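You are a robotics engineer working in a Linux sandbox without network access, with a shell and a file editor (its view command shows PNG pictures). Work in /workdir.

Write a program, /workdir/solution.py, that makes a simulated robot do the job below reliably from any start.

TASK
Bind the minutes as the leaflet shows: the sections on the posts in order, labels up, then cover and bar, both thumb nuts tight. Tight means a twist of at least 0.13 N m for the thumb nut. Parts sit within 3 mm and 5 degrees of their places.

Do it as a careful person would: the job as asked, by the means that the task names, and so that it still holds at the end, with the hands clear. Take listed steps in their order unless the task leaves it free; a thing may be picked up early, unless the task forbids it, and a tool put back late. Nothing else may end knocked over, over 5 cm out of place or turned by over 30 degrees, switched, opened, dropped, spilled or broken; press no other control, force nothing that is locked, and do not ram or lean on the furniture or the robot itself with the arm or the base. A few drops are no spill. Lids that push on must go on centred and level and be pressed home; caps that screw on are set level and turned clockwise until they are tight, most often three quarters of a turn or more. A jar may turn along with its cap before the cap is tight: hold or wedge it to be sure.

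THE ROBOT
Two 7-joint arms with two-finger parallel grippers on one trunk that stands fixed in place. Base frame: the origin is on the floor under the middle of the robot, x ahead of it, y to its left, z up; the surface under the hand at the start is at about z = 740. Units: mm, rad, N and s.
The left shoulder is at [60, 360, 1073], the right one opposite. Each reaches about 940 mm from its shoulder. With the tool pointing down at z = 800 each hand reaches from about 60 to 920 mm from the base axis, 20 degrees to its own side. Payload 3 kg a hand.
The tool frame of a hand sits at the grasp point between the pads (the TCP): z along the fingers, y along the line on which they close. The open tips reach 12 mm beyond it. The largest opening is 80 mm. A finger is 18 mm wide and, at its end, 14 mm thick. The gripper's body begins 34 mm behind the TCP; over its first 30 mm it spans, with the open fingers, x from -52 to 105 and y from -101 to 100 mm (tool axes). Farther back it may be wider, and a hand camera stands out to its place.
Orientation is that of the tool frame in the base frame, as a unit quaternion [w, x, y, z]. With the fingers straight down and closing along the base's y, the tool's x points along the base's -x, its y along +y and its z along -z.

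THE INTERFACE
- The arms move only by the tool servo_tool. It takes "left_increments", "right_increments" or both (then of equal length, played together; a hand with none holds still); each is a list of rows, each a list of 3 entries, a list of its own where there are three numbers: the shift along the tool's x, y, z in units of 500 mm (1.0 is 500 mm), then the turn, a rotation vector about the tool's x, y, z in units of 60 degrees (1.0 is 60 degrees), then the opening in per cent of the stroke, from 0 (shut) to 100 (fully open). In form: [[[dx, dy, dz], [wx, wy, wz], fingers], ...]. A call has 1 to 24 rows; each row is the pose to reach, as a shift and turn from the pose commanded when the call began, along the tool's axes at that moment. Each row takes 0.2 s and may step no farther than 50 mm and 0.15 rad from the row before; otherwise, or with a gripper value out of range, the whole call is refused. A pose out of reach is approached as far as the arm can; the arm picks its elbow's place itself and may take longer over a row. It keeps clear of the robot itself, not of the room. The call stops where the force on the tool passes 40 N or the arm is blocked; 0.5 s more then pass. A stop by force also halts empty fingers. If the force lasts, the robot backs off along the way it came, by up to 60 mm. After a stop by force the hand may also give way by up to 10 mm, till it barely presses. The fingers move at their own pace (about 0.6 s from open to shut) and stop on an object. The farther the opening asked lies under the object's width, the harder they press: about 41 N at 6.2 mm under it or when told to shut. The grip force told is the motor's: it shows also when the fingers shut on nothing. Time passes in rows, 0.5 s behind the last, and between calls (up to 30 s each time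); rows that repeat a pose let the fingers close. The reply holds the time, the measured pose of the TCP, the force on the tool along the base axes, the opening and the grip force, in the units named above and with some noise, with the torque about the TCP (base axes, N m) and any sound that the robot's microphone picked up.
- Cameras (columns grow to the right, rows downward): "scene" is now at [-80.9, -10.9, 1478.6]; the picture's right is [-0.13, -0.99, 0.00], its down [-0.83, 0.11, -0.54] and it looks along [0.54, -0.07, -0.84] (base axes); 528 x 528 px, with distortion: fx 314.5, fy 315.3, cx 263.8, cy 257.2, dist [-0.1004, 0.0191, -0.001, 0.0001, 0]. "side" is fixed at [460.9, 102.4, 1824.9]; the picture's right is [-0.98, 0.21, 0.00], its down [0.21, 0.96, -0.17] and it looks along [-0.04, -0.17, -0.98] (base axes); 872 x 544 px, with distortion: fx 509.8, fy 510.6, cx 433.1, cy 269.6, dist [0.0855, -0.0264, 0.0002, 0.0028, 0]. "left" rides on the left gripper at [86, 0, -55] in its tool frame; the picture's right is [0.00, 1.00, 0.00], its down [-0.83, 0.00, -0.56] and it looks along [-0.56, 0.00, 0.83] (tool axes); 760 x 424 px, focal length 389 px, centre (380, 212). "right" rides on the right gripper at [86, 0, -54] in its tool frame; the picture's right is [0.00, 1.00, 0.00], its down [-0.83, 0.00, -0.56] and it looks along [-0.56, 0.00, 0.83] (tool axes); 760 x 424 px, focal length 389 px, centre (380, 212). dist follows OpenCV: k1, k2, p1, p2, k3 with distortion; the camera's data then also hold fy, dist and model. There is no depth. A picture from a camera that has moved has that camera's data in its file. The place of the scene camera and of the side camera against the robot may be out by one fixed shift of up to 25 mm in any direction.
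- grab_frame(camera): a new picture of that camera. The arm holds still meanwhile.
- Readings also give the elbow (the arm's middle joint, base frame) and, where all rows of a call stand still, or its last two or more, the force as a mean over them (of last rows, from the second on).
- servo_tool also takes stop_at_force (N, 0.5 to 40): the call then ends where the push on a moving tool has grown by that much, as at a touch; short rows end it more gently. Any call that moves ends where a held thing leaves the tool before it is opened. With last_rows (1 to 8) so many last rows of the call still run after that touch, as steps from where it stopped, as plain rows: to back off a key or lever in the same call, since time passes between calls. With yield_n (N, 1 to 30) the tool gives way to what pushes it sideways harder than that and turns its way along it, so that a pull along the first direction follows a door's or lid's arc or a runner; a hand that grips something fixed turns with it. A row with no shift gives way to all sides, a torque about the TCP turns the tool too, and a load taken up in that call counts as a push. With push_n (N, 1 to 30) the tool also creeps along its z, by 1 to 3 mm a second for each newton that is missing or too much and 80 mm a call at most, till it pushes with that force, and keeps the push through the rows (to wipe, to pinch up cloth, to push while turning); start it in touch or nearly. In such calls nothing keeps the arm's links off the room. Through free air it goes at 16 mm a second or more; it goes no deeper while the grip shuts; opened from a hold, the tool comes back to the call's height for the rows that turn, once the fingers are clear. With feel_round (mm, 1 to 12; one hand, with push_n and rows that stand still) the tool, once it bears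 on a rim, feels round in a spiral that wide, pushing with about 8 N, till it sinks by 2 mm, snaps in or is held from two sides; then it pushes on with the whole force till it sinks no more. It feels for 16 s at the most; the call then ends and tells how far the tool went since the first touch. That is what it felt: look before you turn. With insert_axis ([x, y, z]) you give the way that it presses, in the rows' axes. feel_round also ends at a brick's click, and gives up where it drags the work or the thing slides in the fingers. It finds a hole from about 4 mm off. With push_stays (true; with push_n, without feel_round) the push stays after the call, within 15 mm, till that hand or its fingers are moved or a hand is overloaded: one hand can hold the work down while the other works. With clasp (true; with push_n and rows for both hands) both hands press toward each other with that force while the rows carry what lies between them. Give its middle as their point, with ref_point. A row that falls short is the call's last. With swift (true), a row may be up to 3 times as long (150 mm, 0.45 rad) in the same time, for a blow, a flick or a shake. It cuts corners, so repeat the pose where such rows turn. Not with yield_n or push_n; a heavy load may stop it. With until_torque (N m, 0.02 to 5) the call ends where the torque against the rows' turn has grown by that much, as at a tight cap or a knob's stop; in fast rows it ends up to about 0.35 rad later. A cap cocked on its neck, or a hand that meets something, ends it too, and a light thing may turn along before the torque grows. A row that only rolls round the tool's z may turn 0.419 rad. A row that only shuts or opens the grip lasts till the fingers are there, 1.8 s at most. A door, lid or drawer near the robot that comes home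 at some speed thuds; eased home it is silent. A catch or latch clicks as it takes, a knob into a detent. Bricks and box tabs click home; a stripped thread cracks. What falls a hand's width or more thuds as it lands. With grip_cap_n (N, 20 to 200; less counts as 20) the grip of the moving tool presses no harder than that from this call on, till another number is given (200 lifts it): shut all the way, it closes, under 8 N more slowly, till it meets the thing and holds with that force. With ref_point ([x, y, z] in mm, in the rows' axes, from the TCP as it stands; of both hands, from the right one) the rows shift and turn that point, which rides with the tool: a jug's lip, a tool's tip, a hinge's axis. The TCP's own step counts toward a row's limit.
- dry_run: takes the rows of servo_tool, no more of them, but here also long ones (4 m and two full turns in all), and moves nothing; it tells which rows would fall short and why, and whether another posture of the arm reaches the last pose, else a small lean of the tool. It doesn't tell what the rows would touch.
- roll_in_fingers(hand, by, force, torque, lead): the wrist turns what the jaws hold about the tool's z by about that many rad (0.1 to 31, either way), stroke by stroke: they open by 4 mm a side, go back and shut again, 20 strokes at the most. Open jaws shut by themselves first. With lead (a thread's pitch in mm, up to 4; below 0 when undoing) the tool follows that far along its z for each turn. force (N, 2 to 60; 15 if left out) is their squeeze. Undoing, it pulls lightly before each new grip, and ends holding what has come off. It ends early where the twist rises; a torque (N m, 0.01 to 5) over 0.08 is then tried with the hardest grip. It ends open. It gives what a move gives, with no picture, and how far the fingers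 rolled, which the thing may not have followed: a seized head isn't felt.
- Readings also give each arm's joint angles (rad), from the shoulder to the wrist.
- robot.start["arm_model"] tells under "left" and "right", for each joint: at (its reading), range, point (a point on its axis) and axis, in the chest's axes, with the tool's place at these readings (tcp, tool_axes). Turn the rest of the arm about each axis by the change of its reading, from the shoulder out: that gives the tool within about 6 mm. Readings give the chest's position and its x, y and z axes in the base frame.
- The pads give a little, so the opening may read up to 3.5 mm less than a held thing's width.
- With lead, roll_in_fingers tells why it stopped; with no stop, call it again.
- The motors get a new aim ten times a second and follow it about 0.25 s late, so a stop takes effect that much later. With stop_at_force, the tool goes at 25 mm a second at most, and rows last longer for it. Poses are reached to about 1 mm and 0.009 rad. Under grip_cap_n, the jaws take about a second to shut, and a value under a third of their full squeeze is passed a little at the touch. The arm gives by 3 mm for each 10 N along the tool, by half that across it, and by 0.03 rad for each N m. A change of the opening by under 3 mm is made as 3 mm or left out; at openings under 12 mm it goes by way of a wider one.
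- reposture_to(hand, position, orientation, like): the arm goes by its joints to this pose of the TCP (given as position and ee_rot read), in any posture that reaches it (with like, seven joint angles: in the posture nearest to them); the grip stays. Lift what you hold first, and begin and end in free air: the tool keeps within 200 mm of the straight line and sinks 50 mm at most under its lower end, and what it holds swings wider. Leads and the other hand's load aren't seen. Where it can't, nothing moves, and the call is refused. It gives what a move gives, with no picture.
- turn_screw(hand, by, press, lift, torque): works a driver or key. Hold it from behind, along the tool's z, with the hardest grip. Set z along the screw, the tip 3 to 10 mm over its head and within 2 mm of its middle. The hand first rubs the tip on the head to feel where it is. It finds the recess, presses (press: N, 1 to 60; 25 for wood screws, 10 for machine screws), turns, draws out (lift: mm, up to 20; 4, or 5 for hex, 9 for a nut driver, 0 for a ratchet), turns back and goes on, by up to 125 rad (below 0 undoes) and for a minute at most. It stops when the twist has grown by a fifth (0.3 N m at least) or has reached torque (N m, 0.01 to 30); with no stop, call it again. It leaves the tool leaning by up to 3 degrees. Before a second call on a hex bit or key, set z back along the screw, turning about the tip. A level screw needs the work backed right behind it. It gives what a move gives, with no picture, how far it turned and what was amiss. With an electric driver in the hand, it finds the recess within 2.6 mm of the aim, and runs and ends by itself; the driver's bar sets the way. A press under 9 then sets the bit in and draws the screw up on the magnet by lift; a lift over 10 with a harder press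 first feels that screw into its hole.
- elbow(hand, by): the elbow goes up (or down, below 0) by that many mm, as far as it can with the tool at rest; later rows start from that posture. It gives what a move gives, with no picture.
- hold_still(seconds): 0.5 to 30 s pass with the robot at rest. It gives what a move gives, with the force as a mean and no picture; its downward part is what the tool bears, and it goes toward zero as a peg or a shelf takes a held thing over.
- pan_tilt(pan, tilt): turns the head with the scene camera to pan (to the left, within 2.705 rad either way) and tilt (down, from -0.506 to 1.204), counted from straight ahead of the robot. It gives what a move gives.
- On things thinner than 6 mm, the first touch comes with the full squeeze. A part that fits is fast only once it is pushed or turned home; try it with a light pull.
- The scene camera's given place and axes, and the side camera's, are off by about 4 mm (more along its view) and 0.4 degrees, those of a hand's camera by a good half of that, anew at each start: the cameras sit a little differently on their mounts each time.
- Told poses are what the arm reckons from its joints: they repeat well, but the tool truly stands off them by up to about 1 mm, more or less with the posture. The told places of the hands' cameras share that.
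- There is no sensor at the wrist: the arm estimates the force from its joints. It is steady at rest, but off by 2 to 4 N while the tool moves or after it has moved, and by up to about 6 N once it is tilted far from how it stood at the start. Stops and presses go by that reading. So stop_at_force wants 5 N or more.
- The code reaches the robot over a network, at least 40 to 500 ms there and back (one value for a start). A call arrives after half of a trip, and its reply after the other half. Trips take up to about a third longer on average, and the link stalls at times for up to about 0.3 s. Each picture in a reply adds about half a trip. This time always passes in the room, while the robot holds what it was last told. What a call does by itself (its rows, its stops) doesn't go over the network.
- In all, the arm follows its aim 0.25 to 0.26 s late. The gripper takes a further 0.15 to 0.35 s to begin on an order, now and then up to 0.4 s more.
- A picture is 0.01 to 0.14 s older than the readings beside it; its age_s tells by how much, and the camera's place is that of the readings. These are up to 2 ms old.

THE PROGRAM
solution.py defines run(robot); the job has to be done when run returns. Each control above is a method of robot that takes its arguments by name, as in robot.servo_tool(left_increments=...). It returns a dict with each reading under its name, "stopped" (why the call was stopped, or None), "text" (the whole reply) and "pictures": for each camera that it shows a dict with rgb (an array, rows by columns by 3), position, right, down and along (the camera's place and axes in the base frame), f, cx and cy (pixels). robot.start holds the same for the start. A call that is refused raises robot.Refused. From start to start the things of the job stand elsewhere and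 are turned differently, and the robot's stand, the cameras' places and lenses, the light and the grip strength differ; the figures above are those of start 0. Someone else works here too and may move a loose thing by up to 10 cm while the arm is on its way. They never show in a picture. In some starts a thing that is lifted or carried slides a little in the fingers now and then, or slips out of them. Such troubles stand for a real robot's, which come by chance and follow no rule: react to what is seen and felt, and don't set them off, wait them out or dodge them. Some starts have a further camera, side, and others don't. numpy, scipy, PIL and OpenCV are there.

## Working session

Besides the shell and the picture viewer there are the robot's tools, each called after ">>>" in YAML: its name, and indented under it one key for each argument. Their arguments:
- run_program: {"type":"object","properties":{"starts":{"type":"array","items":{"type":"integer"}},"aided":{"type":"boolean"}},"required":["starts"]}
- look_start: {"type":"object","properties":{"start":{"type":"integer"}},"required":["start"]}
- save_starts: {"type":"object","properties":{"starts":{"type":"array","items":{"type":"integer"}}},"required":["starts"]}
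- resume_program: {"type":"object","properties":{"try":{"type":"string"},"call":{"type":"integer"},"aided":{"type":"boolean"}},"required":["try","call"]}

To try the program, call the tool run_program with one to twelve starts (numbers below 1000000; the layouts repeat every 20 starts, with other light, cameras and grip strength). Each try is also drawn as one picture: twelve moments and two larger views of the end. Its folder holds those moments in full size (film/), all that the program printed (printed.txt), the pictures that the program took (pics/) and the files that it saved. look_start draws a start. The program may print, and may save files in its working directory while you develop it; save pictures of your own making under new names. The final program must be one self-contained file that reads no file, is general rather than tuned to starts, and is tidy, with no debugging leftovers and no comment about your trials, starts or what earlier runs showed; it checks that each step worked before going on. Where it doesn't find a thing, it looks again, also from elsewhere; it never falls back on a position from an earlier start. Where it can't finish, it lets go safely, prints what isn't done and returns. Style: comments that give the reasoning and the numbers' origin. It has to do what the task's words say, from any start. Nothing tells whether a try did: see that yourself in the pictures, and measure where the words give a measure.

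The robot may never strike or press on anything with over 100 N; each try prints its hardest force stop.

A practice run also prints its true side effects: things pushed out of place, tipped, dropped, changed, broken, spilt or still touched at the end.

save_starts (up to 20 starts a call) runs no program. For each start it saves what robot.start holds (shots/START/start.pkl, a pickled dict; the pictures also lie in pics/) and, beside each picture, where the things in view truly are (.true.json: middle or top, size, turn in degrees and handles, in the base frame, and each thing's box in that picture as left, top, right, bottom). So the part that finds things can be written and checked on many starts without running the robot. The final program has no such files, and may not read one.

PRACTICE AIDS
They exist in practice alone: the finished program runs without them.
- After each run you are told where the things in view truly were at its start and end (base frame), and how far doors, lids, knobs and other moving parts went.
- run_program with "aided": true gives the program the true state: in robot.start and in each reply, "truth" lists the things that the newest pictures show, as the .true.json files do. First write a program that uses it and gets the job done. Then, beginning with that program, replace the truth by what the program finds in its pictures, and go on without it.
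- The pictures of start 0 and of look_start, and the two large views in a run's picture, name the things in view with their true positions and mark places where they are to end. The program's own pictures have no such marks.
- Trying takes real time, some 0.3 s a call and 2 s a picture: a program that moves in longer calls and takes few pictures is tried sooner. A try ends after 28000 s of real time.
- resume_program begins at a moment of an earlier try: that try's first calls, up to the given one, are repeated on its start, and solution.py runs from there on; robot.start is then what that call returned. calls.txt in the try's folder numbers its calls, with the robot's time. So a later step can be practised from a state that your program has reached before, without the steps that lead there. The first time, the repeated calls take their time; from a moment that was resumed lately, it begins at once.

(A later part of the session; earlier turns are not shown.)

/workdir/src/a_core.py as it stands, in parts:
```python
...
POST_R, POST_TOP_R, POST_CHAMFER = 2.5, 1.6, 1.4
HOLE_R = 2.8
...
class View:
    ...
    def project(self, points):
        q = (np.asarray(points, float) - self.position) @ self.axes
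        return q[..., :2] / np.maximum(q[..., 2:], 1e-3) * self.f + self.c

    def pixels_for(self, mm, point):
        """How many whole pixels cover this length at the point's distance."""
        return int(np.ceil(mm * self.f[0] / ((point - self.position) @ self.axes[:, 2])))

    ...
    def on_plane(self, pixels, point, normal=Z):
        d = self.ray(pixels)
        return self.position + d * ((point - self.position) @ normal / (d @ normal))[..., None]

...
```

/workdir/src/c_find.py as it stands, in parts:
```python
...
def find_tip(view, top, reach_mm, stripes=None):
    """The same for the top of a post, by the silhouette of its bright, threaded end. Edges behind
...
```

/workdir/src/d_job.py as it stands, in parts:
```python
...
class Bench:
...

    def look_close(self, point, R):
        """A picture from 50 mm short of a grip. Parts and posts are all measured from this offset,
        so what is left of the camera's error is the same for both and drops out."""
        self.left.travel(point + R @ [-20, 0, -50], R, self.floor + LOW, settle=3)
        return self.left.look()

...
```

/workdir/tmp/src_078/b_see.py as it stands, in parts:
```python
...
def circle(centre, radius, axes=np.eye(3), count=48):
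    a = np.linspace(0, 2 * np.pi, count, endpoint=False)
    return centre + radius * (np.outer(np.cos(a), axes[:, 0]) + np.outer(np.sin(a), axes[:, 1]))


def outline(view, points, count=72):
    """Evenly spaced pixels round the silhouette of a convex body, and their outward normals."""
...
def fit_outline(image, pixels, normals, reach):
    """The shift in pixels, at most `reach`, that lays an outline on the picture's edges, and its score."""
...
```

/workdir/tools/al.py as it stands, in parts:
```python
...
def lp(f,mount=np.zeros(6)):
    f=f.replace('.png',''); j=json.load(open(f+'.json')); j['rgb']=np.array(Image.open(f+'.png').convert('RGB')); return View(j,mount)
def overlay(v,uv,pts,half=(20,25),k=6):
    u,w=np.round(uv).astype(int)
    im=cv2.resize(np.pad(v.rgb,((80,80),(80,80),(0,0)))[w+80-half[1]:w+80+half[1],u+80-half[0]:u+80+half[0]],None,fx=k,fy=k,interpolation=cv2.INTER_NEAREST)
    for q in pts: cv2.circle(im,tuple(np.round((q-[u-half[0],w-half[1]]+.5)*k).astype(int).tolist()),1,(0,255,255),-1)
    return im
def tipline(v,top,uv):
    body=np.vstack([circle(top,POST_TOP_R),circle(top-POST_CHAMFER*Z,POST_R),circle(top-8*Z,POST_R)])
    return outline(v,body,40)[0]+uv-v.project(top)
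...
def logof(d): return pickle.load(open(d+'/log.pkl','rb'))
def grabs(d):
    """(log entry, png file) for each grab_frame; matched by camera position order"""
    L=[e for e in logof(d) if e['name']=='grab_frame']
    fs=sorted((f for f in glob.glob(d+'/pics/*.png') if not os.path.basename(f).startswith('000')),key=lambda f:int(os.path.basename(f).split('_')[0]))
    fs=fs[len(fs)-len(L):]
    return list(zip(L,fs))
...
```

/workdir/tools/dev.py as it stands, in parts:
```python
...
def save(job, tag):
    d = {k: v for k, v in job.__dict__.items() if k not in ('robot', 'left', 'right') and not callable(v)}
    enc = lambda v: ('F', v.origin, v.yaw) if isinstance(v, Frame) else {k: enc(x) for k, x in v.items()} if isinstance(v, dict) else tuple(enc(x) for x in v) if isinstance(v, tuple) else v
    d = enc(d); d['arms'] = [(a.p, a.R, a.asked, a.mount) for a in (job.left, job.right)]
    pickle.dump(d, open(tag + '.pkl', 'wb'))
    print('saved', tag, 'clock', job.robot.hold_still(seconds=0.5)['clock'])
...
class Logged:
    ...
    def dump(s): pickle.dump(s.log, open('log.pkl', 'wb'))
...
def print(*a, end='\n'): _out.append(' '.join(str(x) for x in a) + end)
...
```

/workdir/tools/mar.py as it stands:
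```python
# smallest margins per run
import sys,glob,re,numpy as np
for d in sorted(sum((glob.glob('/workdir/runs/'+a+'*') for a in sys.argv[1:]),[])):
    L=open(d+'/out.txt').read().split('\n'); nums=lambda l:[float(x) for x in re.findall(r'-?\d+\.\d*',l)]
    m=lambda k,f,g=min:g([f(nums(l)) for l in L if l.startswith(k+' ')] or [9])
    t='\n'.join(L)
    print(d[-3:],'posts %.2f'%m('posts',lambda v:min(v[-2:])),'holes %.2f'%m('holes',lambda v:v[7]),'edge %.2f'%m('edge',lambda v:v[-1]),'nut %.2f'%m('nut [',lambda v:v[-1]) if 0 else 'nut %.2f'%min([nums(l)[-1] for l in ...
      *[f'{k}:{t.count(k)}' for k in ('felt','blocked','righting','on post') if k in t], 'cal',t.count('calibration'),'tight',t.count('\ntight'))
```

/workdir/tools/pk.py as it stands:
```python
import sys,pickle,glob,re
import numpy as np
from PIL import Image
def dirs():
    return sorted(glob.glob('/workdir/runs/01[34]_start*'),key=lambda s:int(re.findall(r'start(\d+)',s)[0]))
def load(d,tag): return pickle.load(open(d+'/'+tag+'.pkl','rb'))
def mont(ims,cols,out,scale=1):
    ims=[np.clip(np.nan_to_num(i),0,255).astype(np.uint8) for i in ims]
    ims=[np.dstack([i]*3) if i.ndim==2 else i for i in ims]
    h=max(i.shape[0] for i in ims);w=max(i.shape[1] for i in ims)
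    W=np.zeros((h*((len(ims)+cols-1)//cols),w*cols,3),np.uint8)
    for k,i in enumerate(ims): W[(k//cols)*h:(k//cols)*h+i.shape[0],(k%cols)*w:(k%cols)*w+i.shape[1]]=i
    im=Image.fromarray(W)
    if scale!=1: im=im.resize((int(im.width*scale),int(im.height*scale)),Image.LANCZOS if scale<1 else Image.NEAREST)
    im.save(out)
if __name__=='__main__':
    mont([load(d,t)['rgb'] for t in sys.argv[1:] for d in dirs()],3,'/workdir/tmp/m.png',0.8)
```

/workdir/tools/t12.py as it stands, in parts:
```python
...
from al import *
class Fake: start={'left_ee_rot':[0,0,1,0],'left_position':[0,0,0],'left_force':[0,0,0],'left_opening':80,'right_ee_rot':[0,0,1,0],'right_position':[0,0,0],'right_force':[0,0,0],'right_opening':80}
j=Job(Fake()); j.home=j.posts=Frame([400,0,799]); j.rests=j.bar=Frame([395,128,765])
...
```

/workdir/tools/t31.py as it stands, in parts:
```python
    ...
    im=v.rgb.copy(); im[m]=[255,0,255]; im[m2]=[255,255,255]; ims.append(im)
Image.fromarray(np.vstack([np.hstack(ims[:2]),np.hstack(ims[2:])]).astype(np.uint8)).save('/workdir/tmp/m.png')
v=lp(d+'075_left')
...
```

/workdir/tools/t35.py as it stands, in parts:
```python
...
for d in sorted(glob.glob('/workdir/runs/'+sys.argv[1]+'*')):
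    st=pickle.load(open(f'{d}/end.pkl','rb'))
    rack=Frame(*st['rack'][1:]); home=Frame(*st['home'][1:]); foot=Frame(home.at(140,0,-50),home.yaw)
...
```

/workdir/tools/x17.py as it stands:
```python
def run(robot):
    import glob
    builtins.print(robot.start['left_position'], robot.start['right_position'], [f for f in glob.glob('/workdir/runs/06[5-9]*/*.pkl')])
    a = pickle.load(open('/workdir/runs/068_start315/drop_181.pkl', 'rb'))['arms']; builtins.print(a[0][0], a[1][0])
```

>>> run_program:
  starts: [447,448,454,455,456,457,458,459,460,463,470,471]

```text
start 447: the program ran to its end; ended at 751 s after 391 calls; force stops 0; side effects: none; picture: runs/092_start447/film.png
truly, at the start (base frame, mm): orange section middle [608.0, -268.0, 829.0], turned 37.0 degrees; purple section middle [608.0, -385.0, 829.0], turned 36.0 degrees; blue section middle [608.0, -190.0, 829.0], turned 36.0 degrees; green section middle [608.0, -307.0, 829.0], turned 35.0 degrees; yellow section middle [608.0, -229.0, 829.0], turned 34.0 degrees; red section middle [608.0, -346.0, 829.0], turned 34.0 degrees; binder cover middle [608.0, -424.0, 825.0], turned -49.0 degrees; clamp bar middle [618.0, 160.0, 763.0], turned -90.0 degrees; thumb nut middle [689.0, 273.0, 756.0], turned 87.0 degrees; thumb nut middle [606.0, 212.0, 756.0], turned 91.0 degrees; binder back middle [623.0, -30.0, 774.0], turned -90.0 degrees; binding board middle [588.0, -50.0, 764.0], turned -90.0 degrees; binder leaflet middle [897.0, -31.0, 873.0], turned -100.0 degrees
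truly, at the end (base frame, mm): orange section middle [623.0, -30.0, 755.0], turned -91.0 degrees; purple section middle [622.0, -30.0, 760.0], turned -91.0 degrees; blue section middle [623.0, -31.0, 765.0], turned -91.0 degrees; green section middle [623.0, -30.0, 770.0], turned -91.0 degrees; yellow section middle [623.0, -30.0, 775.0], turned -91.0 degrees; red section middle [623.0, -31.0, 780.0], turned -90.0 degrees; binder cover middle [623.0, -25.0, 784.0], turned -90.0 degrees; clamp bar middle [624.0, 38.0, 787.0], turned -91.0 degrees; thumb nut middle [583.0, 38.0, 796.0], turned -38.0 degrees; thumb nut middle [663.0, 37.0, 796.0], turned -128.0 degrees
DONE [] slips 0 hookfails 0

start 448: the program ran to its end; ended at 767 s after 405 calls; force stops 0; side effects: none; picture: runs/092_start448/film.png
truly, at the start (base frame, mm): orange section middle [608.0, -218.0, 829.0], turned 38.0 degrees; purple section middle [608.0, -335.0, 829.0], turned 38.0 degrees; blue section middle [608.0, -140.0, 829.0], turned 37.0 degrees; green section middle [608.0, -257.0, 829.0], turned 37.0 degrees; yellow section middle [608.0, -179.0, 829.0], turned 36.0 degrees; red section middle [608.0, -296.0, 829.0], turned 35.0 degrees; binder cover middle [608.0, -374.0, 825.0], turned -49.0 degrees; clamp bar middle [618.0, 210.0, 763.0], turned -90.0 degrees; thumb nut middle [561.0, 369.0, 756.0], turned -43.0 degrees; thumb nut middle [708.0, 307.0, 756.0], turned -145.0 degrees; binder back middle [623.0, 20.0, 774.0], turned -90.0 degrees; binding board middle [588.0, 0.0, 764.0], turned -90.0 degrees; binder leaflet middle [910.0, 56.0, 873.0], turned -97.0 degrees
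truly, at the end (base frame, mm): orange section middle [624.0, 15.0, 755.0], turned -90.0 degrees; purple section middle [624.0, 15.0, 760.0], turned -90.0 degrees; blue section middle [623.0, 15.0, 765.0], turned -90.0 degrees; green section middle [623.0, 14.0, 770.0], turned -90.0 degrees; yellow section middle [623.0, 15.0, 775.0], turned -90.0 degrees; red section middle [622.0, 15.0, 780.0], turned -90.0 degrees; binder cover middle [624.0, 20.0, 784.0], turned -90.0 degrees; clamp bar middle [623.0, 83.0, 787.0], turned -90.0 degrees; thumb nut middle [663.0, 83.0, 796.0], turned 101.0 degrees; thumb nut middle [583.0, 83.0, 796.0], turned 63.0 degrees
DONE ['green@118'] slips 1 hookfails 0

start 454: the program ran to its end; ended at 740 s after 412 calls; force stops 0; side effects: none; picture: runs/092_start454/film.png
truly, at the start (base frame, mm): orange section middle [508.0, -218.0, 829.0], turned 44.0 degrees; purple section middle [508.0, -335.0, 829.0], turned 43.0 degrees; blue section middle [508.0, -140.0, 829.0], turned 42.0 degrees; green section middle [508.0, -257.0, 829.0], turned 41.0 degrees; yellow section middle [508.0, -179.0, 829.0], turned 41.0 degrees; red section middle [508.0, -296.0, 829.0], turned 40.0 degrees; binder cover middle [508.0, -374.0, 825.0], turned -58.0 degrees; clamp bar middle [518.0, 210.0, 763.0], turned -90.0 degrees; thumb nut middle [500.0, 163.0, 756.0], turned 88.0 degrees; thumb nut middle [390.0, 218.0, 756.0], turned -43.0 degrees; binder back middle [523.0, 20.0, 774.0], turned -90.0 degrees; binder leaflet middle [771.0, -19.0, 873.0], turned -90.0 degrees; binding board middle [488.0, 0.0, 764.0], turned -90.0 degrees; white lead middle [594.0, -590.0, 743.0]; white plug middle [685.0, -554.0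, 747.0], turned -90.0 degrees; white plug middle [685.0, -626.0, 747.0], turned -90.0 degrees
truly, at the end (base frame, mm): orange section middle [523.0, 18.0, 755.0], turned -90.0 degrees; purple section middle [523.0, 18.0, 760.0], turned -90.0 degrees; blue section middle [522.0, 18.0, 765.0], turned -90.0 degrees; green section middle [523.0, 18.0, 770.0], turned -90.0 degrees; yellow section middle [523.0, 18.0, 775.0], turned -90.0 degrees; red section middle [523.0, 18.0, 780.0], turned -90.0 degrees; binder cover middle [523.0, 24.0, 784.0], turned -90.0 degrees; clamp bar middle [522.0, 86.0, 787.0], turned -90.0 degrees; thumb nut middle [562.0, 87.0, 796.0], turned -142.0 degrees; thumb nut middle [482.0, 86.0, 796.0], turned 147.0 degrees; white lead middle [594.0, -590.0, 743.0]
DONE ['green@129'] slips 1 hookfails 0

start 455: the program ran to its end; ended at 671 s after 370 calls; force stops 0; side effects: none; picture: runs/092_start455/film.png
truly, at the start (base frame, mm): orange section middle [608.0, -168.0, 829.0], turned 44.0 degrees; purple section middle [608.0, -285.0, 829.0], turned 43.0 degrees; blue section middle [608.0, -90.0, 829.0], turned 43.0 degrees; green section middle [608.0, -207.0, 829.0], turned 42.0 degrees; yellow section middle [608.0, -129.0, 829.0], turned 41.0 degrees; red section middle [608.0, -246.0, 829.0], turned 40.0 degrees; binder cover middle [608.0, -324.0, 825.0], turned -55.0 degrees; clamp bar middle [618.0, 260.0, 763.0], turned -90.0 degrees; thumb nut middle [605.0, 342.0, 756.0], turned 69.0 degrees; thumb nut middle [525.0, 402.0, 756.0], turned 100.0 degrees; binder back middle [623.0, 70.0, 774.0], turned -90.0 degrees; binding board middle [588.0, 50.0, 764.0], turned -90.0 degrees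; binder leaflet middle [906.0, 130.0, 873.0], turned -89.0 degrees; white lead middle [694.0, -540.0, 743.0]; white plug middle [785.0, -504.0, 747.0], turned -90.0 degrees
truly, at the end (base frame, mm): orange section middle [623.0, 67.0, 755.0], turned -90.0 degrees; purple section middle [623.0, 67.0, 760.0], turned -90.0 degrees; blue section middle [623.0, 67.0, 765.0], turned -90.0 degrees; green section middle [623.0, 67.0, 770.0], turned -90.0 degrees; yellow section middle [623.0, 67.0, 775.0], turned -90.0 degrees; red section middle [622.0, 67.0, 780.0], turned -90.0 degrees; binder cover middle [623.0, 72.0, 784.0], turned -90.0 degrees; clamp bar middle [623.0, 135.0, 787.0], turned -90.0 degrees; thumb nut middle [582.0, 135.0, 796.0], turned -97.0 degrees; thumb nut middle [662.0, 135.0, 796.0], turned -139.0 degrees
DONE [] slips 0 hookfails 0

start 456: the program ran to its end; ended at 701 s after 372 calls; force stops 0; side effects: none; picture: runs/092_start456/film.png
truly, at the start (base frame, mm): orange section middle [458.0, -218.0, 829.0], turned 38.0 degrees; purple section middle [458.0, -335.0, 829.0], turned 38.0 degrees; blue section middle [458.0, -140.0, 829.0], turned 37.0 degrees; green section middle [458.0, -257.0, 829.0], turned 36.0 degrees; yellow section middle [458.0, -179.0, 829.0], turned 36.0 degrees; red section middle [458.0, -296.0, 829.0], turned 35.0 degrees; binder cover middle [458.0, -374.0, 825.0], turned -49.0 degrees; clamp bar middle [468.0, 210.0, 763.0], turned -90.0 degrees; thumb nut middle [422.0, 379.0, 756.0], turned 111.0 degrees; thumb nut middle [561.0, 346.0, 756.0], turned -145.0 degrees; binder leaflet middle [763.0, 40.0, 873.0], turned -83.0 degrees; white plug middle [635.0, -554.0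, 747.0], turned -90.0 degrees; white lead middle [544.0, -590.0, 743.0]; binder back middle [473.0, 20.0, 774.0], turned -90.0 degrees; white plug middle [635.0, -626.0, 747.0], turned -90.0 degrees; loudspeaker middle [763.0, -550.0, 816.0], turned -90.0 degrees
truly, at the end (base frame, mm): orange section middle [476.0, 16.0, 755.0], turned -90.0 degrees; purple section middle [476.0, 16.0, 760.0], turned -90.0 degrees; blue section middle [475.0, 16.0, 765.0], turned -90.0 degrees; green section middle [476.0, 15.0, 770.0], turned -90.0 degrees; yellow section middle [476.0, 15.0, 775.0], turned -90.0 degrees; red section middle [476.0, 15.0, 780.0], turned -90.0 degrees; binder cover middle [476.0, 21.0, 784.0], turned -90.0 degrees; clamp bar middle [476.0, 84.0, 787.0], turned -90.0 degrees; thumb nut middle [516.0, 84.0, 796.0], turned -111.0 degrees; thumb nut middle [436.0, 84.0, 796.0], turned 50.0 degrees; white lead middle [544.0, -590.0, 743.0]; white plug middle [635.0, -554.0, 747.0], turned -90.0 degrees; white plug middle [635.0, -626.0, 747.0], turned -90.0 degrees
DONE [] slips 0 hookfails 0

start 457: the program ran to its end; ended at 685 s after 381 calls; force stops 0; side effects: none; picture: runs/092_start457/film.png
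truly, at the start (base frame, mm): orange section middle [558.0, -218.0, 829.0], turned 35.0 degrees; purple section middle [558.0, -335.0, 829.0], turned 34.0 degrees; blue section middle [558.0, -140.0, 829.0], turned 34.0 degrees; green section middle [558.0, -257.0, 829.0], turned 33.0 degrees; yellow section middle [558.0, -179.0, 829.0], turned 32.0 degrees; red section middle [558.0, -296.0, 829.0], turned 32.0 degrees; binder cover middle [558.0, -374.0, 825.0], turned -47.0 degrees; clamp bar middle [568.0, 210.0, 763.0], turned -90.0 degrees; thumb nut middle [675.0, 325.0, 756.0], turned 33.0 degrees; thumb nut middle [583.0, 253.0, 756.0], turned -4.0 degrees; binder leaflet middle [838.0, 29.0, 873.0], turned -96.0 degrees; binder back middle [573.0, 20.0, 774.0], turned -90.0 degrees; binding board middle [538.0, 0.0, 764.0], turned -90.0 degrees
truly, at the end (base frame, mm): orange section middle [576.0, 14.0, 755.0], turned -90.0 degrees; purple section middle [575.0, 14.0, 760.0], turned -90.0 degrees; blue section middle [575.0, 14.0, 765.0], turned -90.0 degrees; green section middle [575.0, 14.0, 770.0], turned -90.0 degrees; yellow section middle [575.0, 14.0, 775.0], turned -90.0 degrees; red section middle [575.0, 13.0, 780.0], turned -90.0 degrees; binder cover middle [575.0, 19.0, 784.0], turned -90.0 degrees; clamp bar middle [576.0, 81.0, 787.0], turned -90.0 degrees; thumb nut middle [535.0, 82.0, 796.0], turned -137.0 degrees; thumb nut middle [615.0, 81.0, 796.0], turned 126.0 degrees; white lead middle [644.0, -590.0, 743.0]
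DONE [] slips 0 hookfails 0

start 458: the program ran to its end; ended at 694 s after 376 calls; force stops 0; side effects: none; picture: runs/092_start458/film.png
truly, at the start (base frame, mm): orange section middle [458.0, -118.0, 829.0], turned 37.0 degrees; purple section middle [458.0, -235.0, 829.0], turned 36.0 degrees; blue section middle [458.0, -40.0, 829.0], turned 36.0 degrees; green section middle [458.0, -157.0, 829.0], turned 35.0 degrees; yellow section middle [458.0, -79.0, 829.0], turned 35.0 degrees; red section middle [458.0, -196.0, 829.0], turned 34.0 degrees; binder cover middle [458.0, -274.0, 825.0], turned -49.0 degrees; clamp bar middle [468.0, 310.0, 763.0], turned -90.0 degrees; thumb nut middle [452.0, 436.0, 756.0], turned -20.0 degrees; thumb nut middle [538.0, 351.0, 756.0], turned -36.0 degrees; binder leaflet middle [741.0, 52.0, 873.0], turned -94.0 degrees; white plug middle [635.0, -454.0, 747.0], turned -90.0 degrees; loudspeaker middle [763.0, -450.0, 816.0], turned -90.0 degrees; white lead middle [544.0, -490.0, 743.0]; white plug middle [635.0, -526.0, 747.0], turned -90.0 degrees; binder back middle [473.0, 120.0, 774.0], turned -90.0 degrees
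truly, at the end (base frame, mm): orange section middle [472.0, 113.0, 755.0], turned -89.0 degrees; purple section middle [472.0, 113.0, 760.0], turned -89.0 degrees; blue section middle [472.0, 113.0, 765.0], turned -89.0 degrees; green section middle [472.0, 113.0, 770.0], turned -89.0 degrees; yellow section middle [471.0, 113.0, 775.0], turned -89.0 degrees; red section middle [472.0, 113.0, 780.0], turned -89.0 degrees; binder cover middle [472.0, 118.0, 784.0], turned -89.0 degrees; clamp bar middle [471.0, 180.0, 787.0], turned -89.0 degrees; thumb nut middle [511.0, 181.0, 796.0], turned 98.0 degrees; thumb nut middle [431.0, 180.0, 796.0], turned 150.0 degrees; white lead middle [544.0, -490.0, 743.0]; white plug middle [635.0, -454.0, 747.0], turned -90.0 degrees; white plug middle [635.0, -526.0, 747.0], turned -90.0 degrees
DONE [] slips 0 hookfails 0

start 459: the program ran to its end; ended at 904 s after 441 calls; force stops 0; side effects: none; picture: runs/092_start459/film.png
truly, at the start (base frame, mm): orange section middle [608.0, -218.0, 829.0], turned 40.0 degrees; purple section middle [608.0, -335.0, 829.0], turned 39.0 degrees; blue section middle [608.0, -140.0, 829.0], turned 38.0 degrees; green section middle [608.0, -257.0, 829.0], turned 38.0 degrees; yellow section middle [608.0, -179.0, 829.0], turned 37.0 degrees; red section middle [608.0, -296.0, 829.0], turned 36.0 degrees; binder cover middle [608.0, -374.0, 825.0], turned -54.0 degrees; clamp bar middle [618.0, 210.0, 763.0], turned -90.0 degrees; thumb nut middle [619.0, 128.0, 756.0], turned -55.0 degrees; thumb nut middle [564.0, 266.0, 756.0], turned 57.0 degrees; binder back middle [623.0, 20.0, 774.0], turned -90.0 degrees; binding board middle [588.0, 0.0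, 764.0], turned -90.0 degrees; binder leaflet middle [910.0, -6.0, 873.0], turned -82.0 degrees
truly, at the end (base frame, mm): orange section middle [617.0, 32.0, 755.0], turned -92.0 degrees; purple section middle [617.0, 33.0, 760.0], turned -92.0 degrees; blue section middle [617.0, 32.0, 765.0], turned -92.0 degrees; green section middle [617.0, 33.0, 770.0], turned -92.0 degrees; yellow section middle [617.0, 32.0, 775.0], turned -93.0 degrees; red section middle [616.0, 32.0, 780.0], turned -93.0 degrees; binder cover middle [616.0, 38.0, 784.0], turned -93.0 degrees; clamp bar middle [619.0, 100.0, 787.0], turned -92.0 degrees; thumb nut middle [579.0, 102.0, 796.0], turned 124.0 degrees; thumb nut middle [659.0, 99.0, 796.0], turned -172.0 degrees
DONE ['navy@205'] slips 1 hookfails 0

start 460: the program ran to its end; ended at 743 s after 390 calls; force stops 0; side effects: none; picture: runs/092_start460/film.png
truly, at the start (base frame, mm): orange section middle [408.0, -268.0, 829.0], turned 41.0 degrees; purple section middle [408.0, -385.0, 829.0], turned 40.0 degrees; blue section middle [408.0, -190.0, 829.0], turned 40.0 degrees; green section middle [408.0, -307.0, 829.0], turned 39.0 degrees; yellow section middle [408.0, -229.0, 829.0], turned 38.0 degrees; red section middle [408.0, -346.0, 829.0], turned 38.0 degrees; binder cover middle [408.0, -424.0, 825.0], turned -52.0 degrees; clamp bar middle [418.0, 160.0, 763.0], turned -90.0 degrees; thumb nut middle [484.0, 328.0, 756.0], turned 1.0 degrees; thumb nut middle [319.0, 235.0, 756.0], turned 61.0 degrees; binder leaflet middle [715.0, -41.0, 873.0], turned -79.0 degrees; binder back middle [423.0, -30.0, 774.0], turned -90.0 degrees; binding board middle [388.0, -50.0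, 764.0], turned -90.0 degrees; white plug middle [585.0, -604.0, 747.0], turned -90.0 degrees; white lead middle [494.0, -640.0, 743.0]; loudspeaker middle [713.0, -600.0, 816.0], turned -90.0 degrees
truly, at the end (base frame, mm): orange section middle [423.0, -36.0, 755.0], turned -90.0 degrees; purple section middle [422.0, -36.0, 760.0], turned -90.0 degrees; blue section middle [422.0, -36.0, 765.0], turned -90.0 degrees; green section middle [422.0, -36.0, 770.0], turned -90.0 degrees; yellow section middle [422.0, -36.0, 775.0], turned -90.0 degrees; red section middle [422.0, -36.0, 780.0], turned -90.0 degrees; binder cover middle [423.0, -31.0, 784.0], turned -90.0 degrees; clamp bar middle [423.0, 31.0, 787.0], turned -90.0 degrees; thumb nut middle [382.0, 32.0, 796.0], turned -174.0 degrees; thumb nut middle [462.0, 32.0, 796.0], turned -173.0 degrees; white lead middle [494.0, -640.0, 743.0]; white plug middle [585.0, -604.0, 747.0], turned -90.0 degrees; white plug middle [585.0, -676.0, 747.0], turned -90.0 degrees; loudspeaker middle [713.0, -600.0, 816.0], turned -90.0 degrees
DONE [] slips 1 hookfails 0

start 463: the program ran to its end; ended at 774 s after 395 calls; force stops 0; side effects: none; picture: runs/092_start463/film.png
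truly, at the start (base frame, mm): orange section middle [408.0, -218.0, 829.0], turned 44.0 degrees; purple section middle [408.0, -335.0, 829.0], turned 43.0 degrees; blue section middle [408.0, -140.0, 829.0], turned 43.0 degrees; green section middle [408.0, -257.0, 829.0], turned 42.0 degrees; yellow section middle [408.0, -179.0, 829.0], turned 41.0 degrees; red section middle [408.0, -296.0, 829.0], turned 40.0 degrees; binder cover middle [408.0, -374.0, 825.0], turned -57.0 degrees; clamp bar middle [418.0, 210.0, 763.0], turned -90.0 degrees; thumb nut middle [295.0, 331.0, 756.0], turned 95.0 degrees; thumb nut middle [404.0, 149.0, 756.0], turned -96.0 degrees; binder leaflet middle [673.0, 7.0, 873.0], turned -93.0 degrees; white plug middle [585.0, -554.0, 747.0], turned -90.0 degrees; white lead middle [494.0, -590.0, 743.0]; loudspeaker middle [713.0, -550.0, 816.0], turned -90.0 degrees; white plug middle [585.0, -626.0, 747.0], turned -90.0 degrees; binder back middle [423.0, 20.0, 774.0], turned -90.0 degrees
truly, at the end (base frame, mm): orange section middle [422.0, 13.0, 755.0], turned -90.0 degrees; purple section middle [421.0, 13.0, 760.0], turned -90.0 degrees; blue section middle [422.0, 13.0, 765.0], turned -90.0 degrees; green section middle [422.0, 13.0, 770.0], turned -90.0 degrees; yellow section middle [422.0, 13.0, 775.0], turned -90.0 degrees; red section middle [421.0, 13.0, 780.0], turned -90.0 degrees; binder cover middle [422.0, 18.0, 784.0], turned -90.0 degrees; clamp bar middle [421.0, 80.0, 787.0], turned -90.0 degrees; thumb nut middle [382.0, 81.0, 796.0], turned -90.0 degrees; thumb nut middle [462.0, 81.0, 796.0], turned 34.0 degrees; white lead middle [494.0, -590.0, 743.0]; white plug middle [585.0, -554.0, 747.0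], turned -90.0 degrees; white plug middle [585.0, -626.0, 747.0], turned -90.0 degrees; loudspeaker middle [713.0, -550.0, 816.0], turned -90.0 degrees
DONE [] slips 0 hookfails 0

start 470: the program ran to its end; ended at 729 s after 396 calls; force stops 0; side effects: none; picture: runs/092_start470/film.png
truly, at the start (base frame, mm): orange section middle [408.0, -118.0, 829.0], turned 40.0 degrees; purple section middle [408.0, -235.0, 829.0], turned 39.0 degrees; blue section middle [408.0, -40.0, 829.0], turned 39.0 degrees; green section middle [408.0, -157.0, 829.0], turned 38.0 degrees; yellow section middle [408.0, -79.0, 829.0], turned 37.0 degrees; red section middle [408.0, -196.0, 829.0], turned 37.0 degrees; binder cover middle [408.0, -274.0, 825.0], turned -53.0 degrees; clamp bar middle [418.0, 310.0, 763.0], turned -90.0 degrees; thumb nut middle [382.0, 487.0, 756.0], turned -36.0 degrees; thumb nut middle [418.0, 257.0, 756.0], turned 144.0 degrees; binder leaflet middle [668.0, 167.0, 873.0], turned -90.0 degrees; binder back middle [423.0, 120.0, 774.0], turned -90.0 degrees; binding board middle [388.0, 100.0, 764.0], turned -90.0 degrees; loudspeaker middle [713.0, -450.0, 816.0], turned -90.0 degrees; white plug middle [585.0, -454.0, 747.0], turned -90.0 degrees; white lead middle [494.0, -490.0, 743.0]
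truly, at the end (base frame, mm): orange section middle [424.0, 115.0, 755.0], turned -90.0 degrees; purple section middle [424.0, 115.0, 760.0], turned -90.0 degrees; blue section middle [423.0, 115.0, 765.0], turned -90.0 degrees; green section middle [425.0, 115.0, 770.0], turned -90.0 degrees; yellow section middle [425.0, 115.0, 775.0], turned -90.0 degrees; red section middle [424.0, 115.0, 780.0], turned -90.0 degrees; binder cover middle [424.0, 120.0, 784.0], turned -90.0 degrees; clamp bar middle [424.0, 183.0, 787.0], turned -90.0 degrees; thumb nut middle [384.0, 183.0, 796.0], turned 145.0 degrees; thumb nut middle [464.0, 183.0, 796.0], turned -84.0 degrees; white lead middle [494.0, -490.0, 743.0]; white plug middle [585.0, -454.0, 747.0], turned -90.0 degrees; white plug middle [585.0, -526.0, 747.0], turned -90.0 degrees; loudspeaker middle [713.0, -450.0, 816.0], turned -90.0 degrees
DONE [] slips 1 hookfails 0

start 471: the program ran to its end; ended at 723 s after 370 calls; force stops 0; side effects: none; picture: runs/092_start471/film.png
truly, at the start (base frame, mm): orange section middle [458.0, -118.0, 829.0], turned 40.0 degrees; purple section middle [458.0, -235.0, 829.0], turned 40.0 degrees; blue section middle [458.0, -40.0, 829.0], turned 39.0 degrees; green section middle [458.0, -157.0, 829.0], turned 38.0 degrees; yellow section middle [458.0, -79.0, 829.0], turned 38.0 degrees; red section middle [458.0, -196.0, 829.0], turned 37.0 degrees; binder cover middle [458.0, -274.0, 825.0], turned -53.0 degrees; clamp bar middle [468.0, 310.0, 763.0], turned -90.0 degrees; thumb nut middle [560.0, 374.0, 756.0], turned 86.0 degrees; thumb nut middle [341.0, 393.0, 756.0], turned 44.0 degrees; binder back middle [473.0, 120.0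, 774.0], turned -90.0 degrees; binder leaflet middle [741.0, 137.0, 873.0], turned -91.0 degrees; binding board middle [438.0, 100.0, 764.0], turned -90.0 degrees; loudspeaker middle [763.0, -450.0, 816.0], turned -90.0 degrees; white plug middle [635.0, -454.0, 747.0], turned -90.0 degrees; white lead middle [544.0, -490.0, 743.0]
truly, at the end (base frame, mm): orange section middle [473.0, 114.0, 755.0], turned -89.0 degrees; purple section middle [473.0, 114.0, 760.0], turned -89.0 degrees; blue section middle [473.0, 114.0, 765.0], turned -89.0 degrees; green section middle [473.0, 114.0, 770.0], turned -89.0 degrees; yellow section middle [473.0, 114.0, 775.0], turned -89.0 degrees; red section middle [473.0, 114.0, 780.0], turned -89.0 degrees; binder cover middle [473.0, 120.0, 784.0], turned -89.0 degrees; clamp bar middle [472.0, 182.0, 787.0], turned -89.0 degrees; thumb nut middle [432.0, 182.0, 796.0], turned -95.0 degrees; thumb nut middle [512.0, 183.0, 796.0], turned 158.0 degrees; white lead middle [544.0, -490.0, 743.0]; white plug middle [635.0, -454.0, 747.0], turned -90.0 degrees; white plug middle [635.0, -526.0, 747.0], turned -90.0 degrees
DONE [] slips 0 hookfails 0
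```

```bash
cd /workdir && tail -32 runs/092_start459/out.txt | cut -c1-150; for s in 460 470; do echo == $s; grep -A12 'left the tool' runs/092_start$s/out.txt | cut -c1-130; done; python tools/mar.py 092
```

```text
pair [-0.4  0.   0. ] 79.8 [0.55, 0.69]
bar grip [0.  0.  4.5] 18.506487234961583
sunk [-0.63 -0.02 -4.39] [-0.1 -4.1  1. ]
posts [ 0.9 -0.5 -1.5] -2.03 [0.65, 0.62]
STEP the bar 278
nut [-0.87 -0.35  0.  ] 0.69
nut grip 22.7 [-0.25  0.93  2.9 ] 36.6
tip [-0.58 -2.46  0.  ] 0.58
!! 290 sink_on_posts stopped in row 7 (left hand): the force on the tool changed by as much as was asked; the c []
sunk [-0.48  0.68 -1.59] [-0.7 -0.5  0.7]
felt [-0.38  0.68 -1.59] [-2.8  0.9  7.3]
!! 292 sink_on_posts stopped in row 5 (left hand): it sank and bears again, or is held from two sides; the comm []
felt [-1.88  0.38 -1.69] [-2.7 -1.8  0.9]
!! 294 set_down stopped in row 4 (left hand): the force on the tool changed by as much as was asked; the c []
posts [-1.   6.6  1.7] -1.06 [0.2, 0.25]
posts [-3.4 12.6 -0.7] -1.03 [0.58, 0.59]
nut [-0.8   0.44  0.  ] 0.59
nut grip 23.0 [-0.25 -0.    2.7 ] 37.2
tip [-0.51 -0.22  0.  ] 0.59
sunk [ 0.2  -0.25 -4.59] [ 0.  -1.  -1.8]
!! 368 is_tight the twist at the wrist rose to the torque asked for []
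tight the twist at the wrist rose to the torque asked for ['fingers rolled: 0.192']
STEP the first thumb nut 369
nut [-0.75  0.55  0.  ] 0.59
nut grip 23.0 [0.13 0.   2.7 ] 37.2
tip [-1.    0.94  0.  ] 0.59
sunk [-0.3   0.05 -4.49] [-1.1 -1.7  0.2]
!! 435 is_tight the twist at the wrist rose to the torque asked for []
tight the twist at the wrist rose to the torque asked for ['fingers rolled: 0.035']
STEP the second thumb nut 436
DONE
saved end clock 894.8
== 460
!! 242 lift_to stopped in row 4 (left hand): the held thing left the tool; the commanded pose is now the  []
DROPPED
posts [-0.4 -2.1 -2.5] 0.56 [0.69, 0.61]
nut [-1.34  0.21  0.  ] 0.62
ways [(np.float64(0.943), 749, [-0.0, -0.0, -1.0]), (np.float64(0.921), 749, [0.0, 0.0, 1.0])] 0.921
nut grip 23.2 [-0.17  0.    3.  ] 33.8
tip [-0.42 -2.16  0.  ] 0.64
sunk [-0.23  0.35 -4.69] [-1.6  1.5 -1.9]
!! 314 is_tight the twist at the wrist rose to the torque asked for []
tight the twist at the wrist rose to the torque asked for ['fingers rolled: 0.192']
STEP the first thumb nut 315
nut [-0.51 -0.28  0.  ] 0.61
ways [(np.float64(0.939), 749, [-0.0, -0.0, -1.0]), (np.float64(0.918), 749, [0.0, 0.0, 1.0])] 0.918
== 470
!! 28 lift_to stopped in row 5 (left hand): the held thing left the tool; the commanded pose is now the  []
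DROPPED
nut [0.45 1.32 0.  ] 0.69
ways [(np.float64(0.958), 748, [-0.0, -0.0, -1.0]), (np.float64(0.88), 748, [0.0, 0.0, 1.0])] 0.88
nut grip 22.6 [-0.08  0.28  2.  ] 34.9
rack [409.34 -41.69 898.3 ] -0.7461468638956739 [ 0.  6.  8. 12.  6. 10.] [-18.  52. -88.  18.  84. -50.]
posts [0.2 0.2 0.6] -0.17 [0.85, 0.82]
--- orange
posts [-0.9  0.7  0.6] -0.06 [0.82, 0.84]
posts [0.1 0.6 0.4] 0.0 [0.79, 0.83]
edge [0. 0. 0.] 0.78
holes [-0.5 -7.8 19.5] [-0.5  0.2 -0.5] 0.05 0.65 [ 3.   0.6 -6.3]
posts [-0.1  0.3  0.3] -0.05 [0.69, 0.83]
447 posts 0.60 holes 0.52 edge 0.68 nut 0.00 tip 0.56 pair 0.51 flat 0.19 1.00 felt:1 cal 3 tight 2
448 posts 0.56 holes 0.52 edge 0.70 nut 0.60 tip 0.59 pair 0.53 flat 0.18 1.00 cal 3 tight 2
454 posts 0.52 holes 0.51 edge 0.66 nut 0.62 tip 0.63 pair 0.56 flat 0.18 1.00 cal 3 tight 2
455 posts 0.57 holes 0.52 edge 0.73 nut 0.59 tip 0.62 pair 0.53 flat 0.18 1.00 cal 3 tight 2
456 posts 0.60 holes 0.55 edge 0.67 nut 0.63 tip 0.58 pair 0.51 flat 0.18 1.00 cal 3 tight 2
457 posts 0.55 holes 0.48 edge 0.64 nut 0.57 tip 0.58 pair 0.52 flat 0.18 1.00 cal 3 tight 2
458 posts 0.54 holes 0.51 edge 0.70 nut 0.62 tip 0.55 pair 0.51 flat 0.19 1.00 felt:1 cal 3 tight 2
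459 posts 0.20 holes 0.48 edge 0.62 nut 0.59 tip 0.58 pair 0.55 flat 0.19 1.00 felt:2 cal 3 tight 2
460 posts 0.56 holes 0.49 edge 0.69 nut 0.61 tip 0.59 pair 0.54 flat 0.20 1.00 cal 3 tight 2
463 posts 0.59 holes 0.53 edge 0.60 nut 0.61 tip 0.63 pair 0.54 flat 0.17 1.00 cal 3 tight 2
470 posts 0.47 holes 0.57 edge 0.64 nut 0.63 tip 0.62 pair 0.54 flat 0.20 1.00 cal 3 tight 2
471 posts 0.47 holes 0.49 edge 0.65 nut 0.59 tip 0.57 pair 0.51 flat 0.19 1.00 cal 3 tight 2
```

```bash
cd /workdir && cat > tmp/tipbar.py <<'E'
import sys; sys.path.insert(0,'tools')
from al import *
tiles=[]
for d in sys.argv[1:]:
    st=pickle.load(open(d+'/end.pkl','rb')); mount=st['arms'][0][3]; z=st['posts'][1][2]
    L=logof(d)
    for e,f in grabs(d):
        if e['where']==['set_nut','look_close']:
            v=lp(f,mount)
            prev=[x for x in L[:e['n']] if 'left_position' in x['reply']][-1]['reply']
            nxt=[x for x in L[e['n']:] if 'left_position' in x['reply']][1]['reply']
            w,x,y,zz=prev['left_ee_rot']; R=Rotation.from_quat([x,y,zz,w]).as_matrix()
            g=np.array(prev['left_position'])-R@[-20,0,-50]; g[2]=z
            px,s=find_tip(v,g,4.0); t=v.on_plane(px,g)
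            im=overlay(v,px,tipline(v,t,px),half=(22,26),k=5)
            cv2.putText(im,f'{d[-3:]} {e["n"]} {s:.2f}',(2,14),0,.5,(255,0,0),1)
            tiles.append(im)
while len(tiles)%7: tiles.append(0*tiles[0])
Image.fromarray(np.vstack([np.hstack(tiles[i:i+7]) for i in range(0,len(tiles),7)]).astype(np.uint8)).save('tmp/m.png')
E
python tmp/tipbar.py runs/092_start459 runs/092_start447 runs/092_start458 runs/092_start460 runs/092_start448 runs/086_start450 runs/085_start428 runs/084_start428 runs/083_start418 runs/083_start421
```

```text
(no output)
```

View /workdir/tmp/m.png

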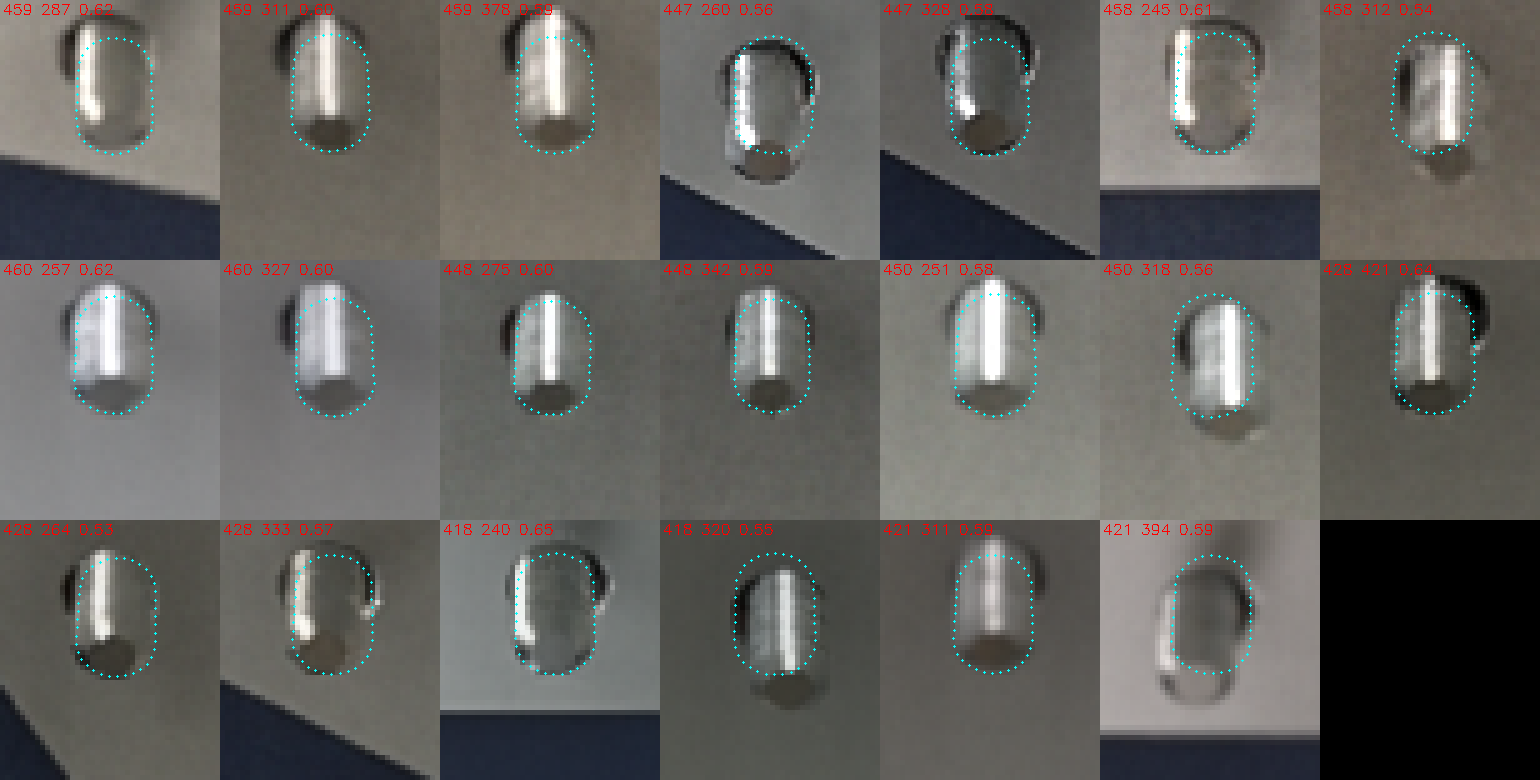

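```bash
cd /workdir && cat > tmp/tipset.py <<'E'
import sys; sys.path.insert(0,'tools')
from al import *
S=[]
for d in sorted(glob.glob('runs/08[3-6]_*')+glob.glob('runs/092_*')+glob.glob('runs/07[678]_*')):
    try: st=pickle.load(open(d+'/end.pkl','rb')); mount=st['arms'][0][3]; z=st['posts'][1][2]; L=logof(d)
    except Exception: continue
    for e,f in grabs(d):
        if e['where']==['set_nut','look_close']:
            prev=[x for x in L[:e['n']] if 'left_position' in x['reply']][-1]['reply']
            w,x,y,zz=prev['left_ee_rot']; R=Rotation.from_quat([x,y,zz,w]).as_matrix()
            g=np.array(prev['left_position'])-R@[-20,0,-50]; g[2]=st['floor']+50
            S.append((f,mount,g,d[5:8]+d[-3:]))
pickle.dump(S,open('tmp/tipset.pkl','wb')); print(len(S))
E
python tmp/tipset.py
cat > tmp/tipfit.py <<'E'
import sys; sys.path.insert(0,'tools')
from al import *
S=pickle.load(open('tmp/tipset.pkl','rb'))
def cover_fit(view,top,reach_mm):
    body=np.vstack([circle(top,POST_TOP_R),circle(top-POST_CHAMFER*Z,POST_R),circle(top-10*Z,HOLE_R+0.3)])
    aim=view.project(top); reach=view.pixels_for(reach_mm,top)
    c=np.round(aim).astype(int); H=70
    crop=cv2.getRectSubPix(view.smooth,(2*H+1,2*H+1),tuple(map(float,aim)))
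    bg=cv2.medianBlur(np.clip(crop,0,255).astype(np.uint8),51).astype(np.float32)
    D=np.linalg.norm(crop-bg,axis=-1); D=D**2/(D**2+14**2)
    m=np.zeros((2*H+1,2*H+1),np.uint8); cv2.fillConvexPoly(m,cv2.convexHull(np.round(8*(view.project(body)-aim+H)).astype(np.int32)),1,shift=3)
    k=m[H-45:H+46,H-45:H+46].astype(np.float32)
    r=cv2.matchTemplate(D.astype(np.float32),k,cv2.TM_CCORR)/k.sum()
    r=r[25-reach:26+reach,25-reach:26+reach]; i,j=np.unravel_index(np.argmax(r),r.shape)
    return aim+[j-reach,i-reach],r.max(),D
def whole(view,top,reach_mm):
    body=np.vstack([circle(top,POST_TOP_R),circle(top-POST_CHAMFER*Z,POST_R),circle(top-10*Z,HOLE_R)])
    px,n=outline(view,body); s,sc=fit_outline(view.smooth,px,n,view.pixels_for(reach_mm,top))
    return view.project(top)+s,sc
rows=[];tiles=[]
for f,mount,g,name in S:
    v=lp(f,mount); a,sa=find_tip(v,g,4.0); b,sb,D=cover_fit(v,g,4.0); c,sc=whole(v,g,4.0)
    t=[v.on_plane(p,g) for p in (a,b,c)]
    rows.append([np.linalg.norm(t[0]-t[1]),np.linalg.norm(t[0]-t[2]),np.linalg.norm(t[1]-t[2]),sa,sb,sc,*(b-a),*(c-a)])
    if max(rows[-1][:3])>1.0:
        im=overlay(v,a,[],half=(22,26),k=5)
        for p,col in zip((a,b,c),((0,255,255),(255,0,0),(0,255,0))):
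            q=(p-np.round(a)+[22,26]+.5)*5; cv2.circle(im,tuple(np.round(q).astype(int).tolist()),3,col,-1)
        cv2.putText(im,name,(2,14),0,.5,(255,0,0),1); tiles.append(im)
r=np.array(rows); print(np.median(r,0),'\n',r.min(0),'\n',r.max(0),len(tiles))
while len(tiles)%7: tiles.append(0*tiles[0])
Image.fromarray(np.vstack([np.hstack(tiles[i:i+7]) for i in range(0,len(tiles),7)]).astype(np.uint8)).save('tmp/m.png')
E
python tmp/tipfit.py
```

```text
131
[ 0.41  0.3   0.31  0.62  0.78  0.58 -0.56  0.19  0.25  0.41] 
 [ 0.04  0.01  0.01  0.51  0.61  0.47 -2.11 -6.78 -2.51 -1.63] 
 [ 2.63  4.83  5.4   0.72  0.89  0.68  2.5   7.    3.97 12.61] 11
```

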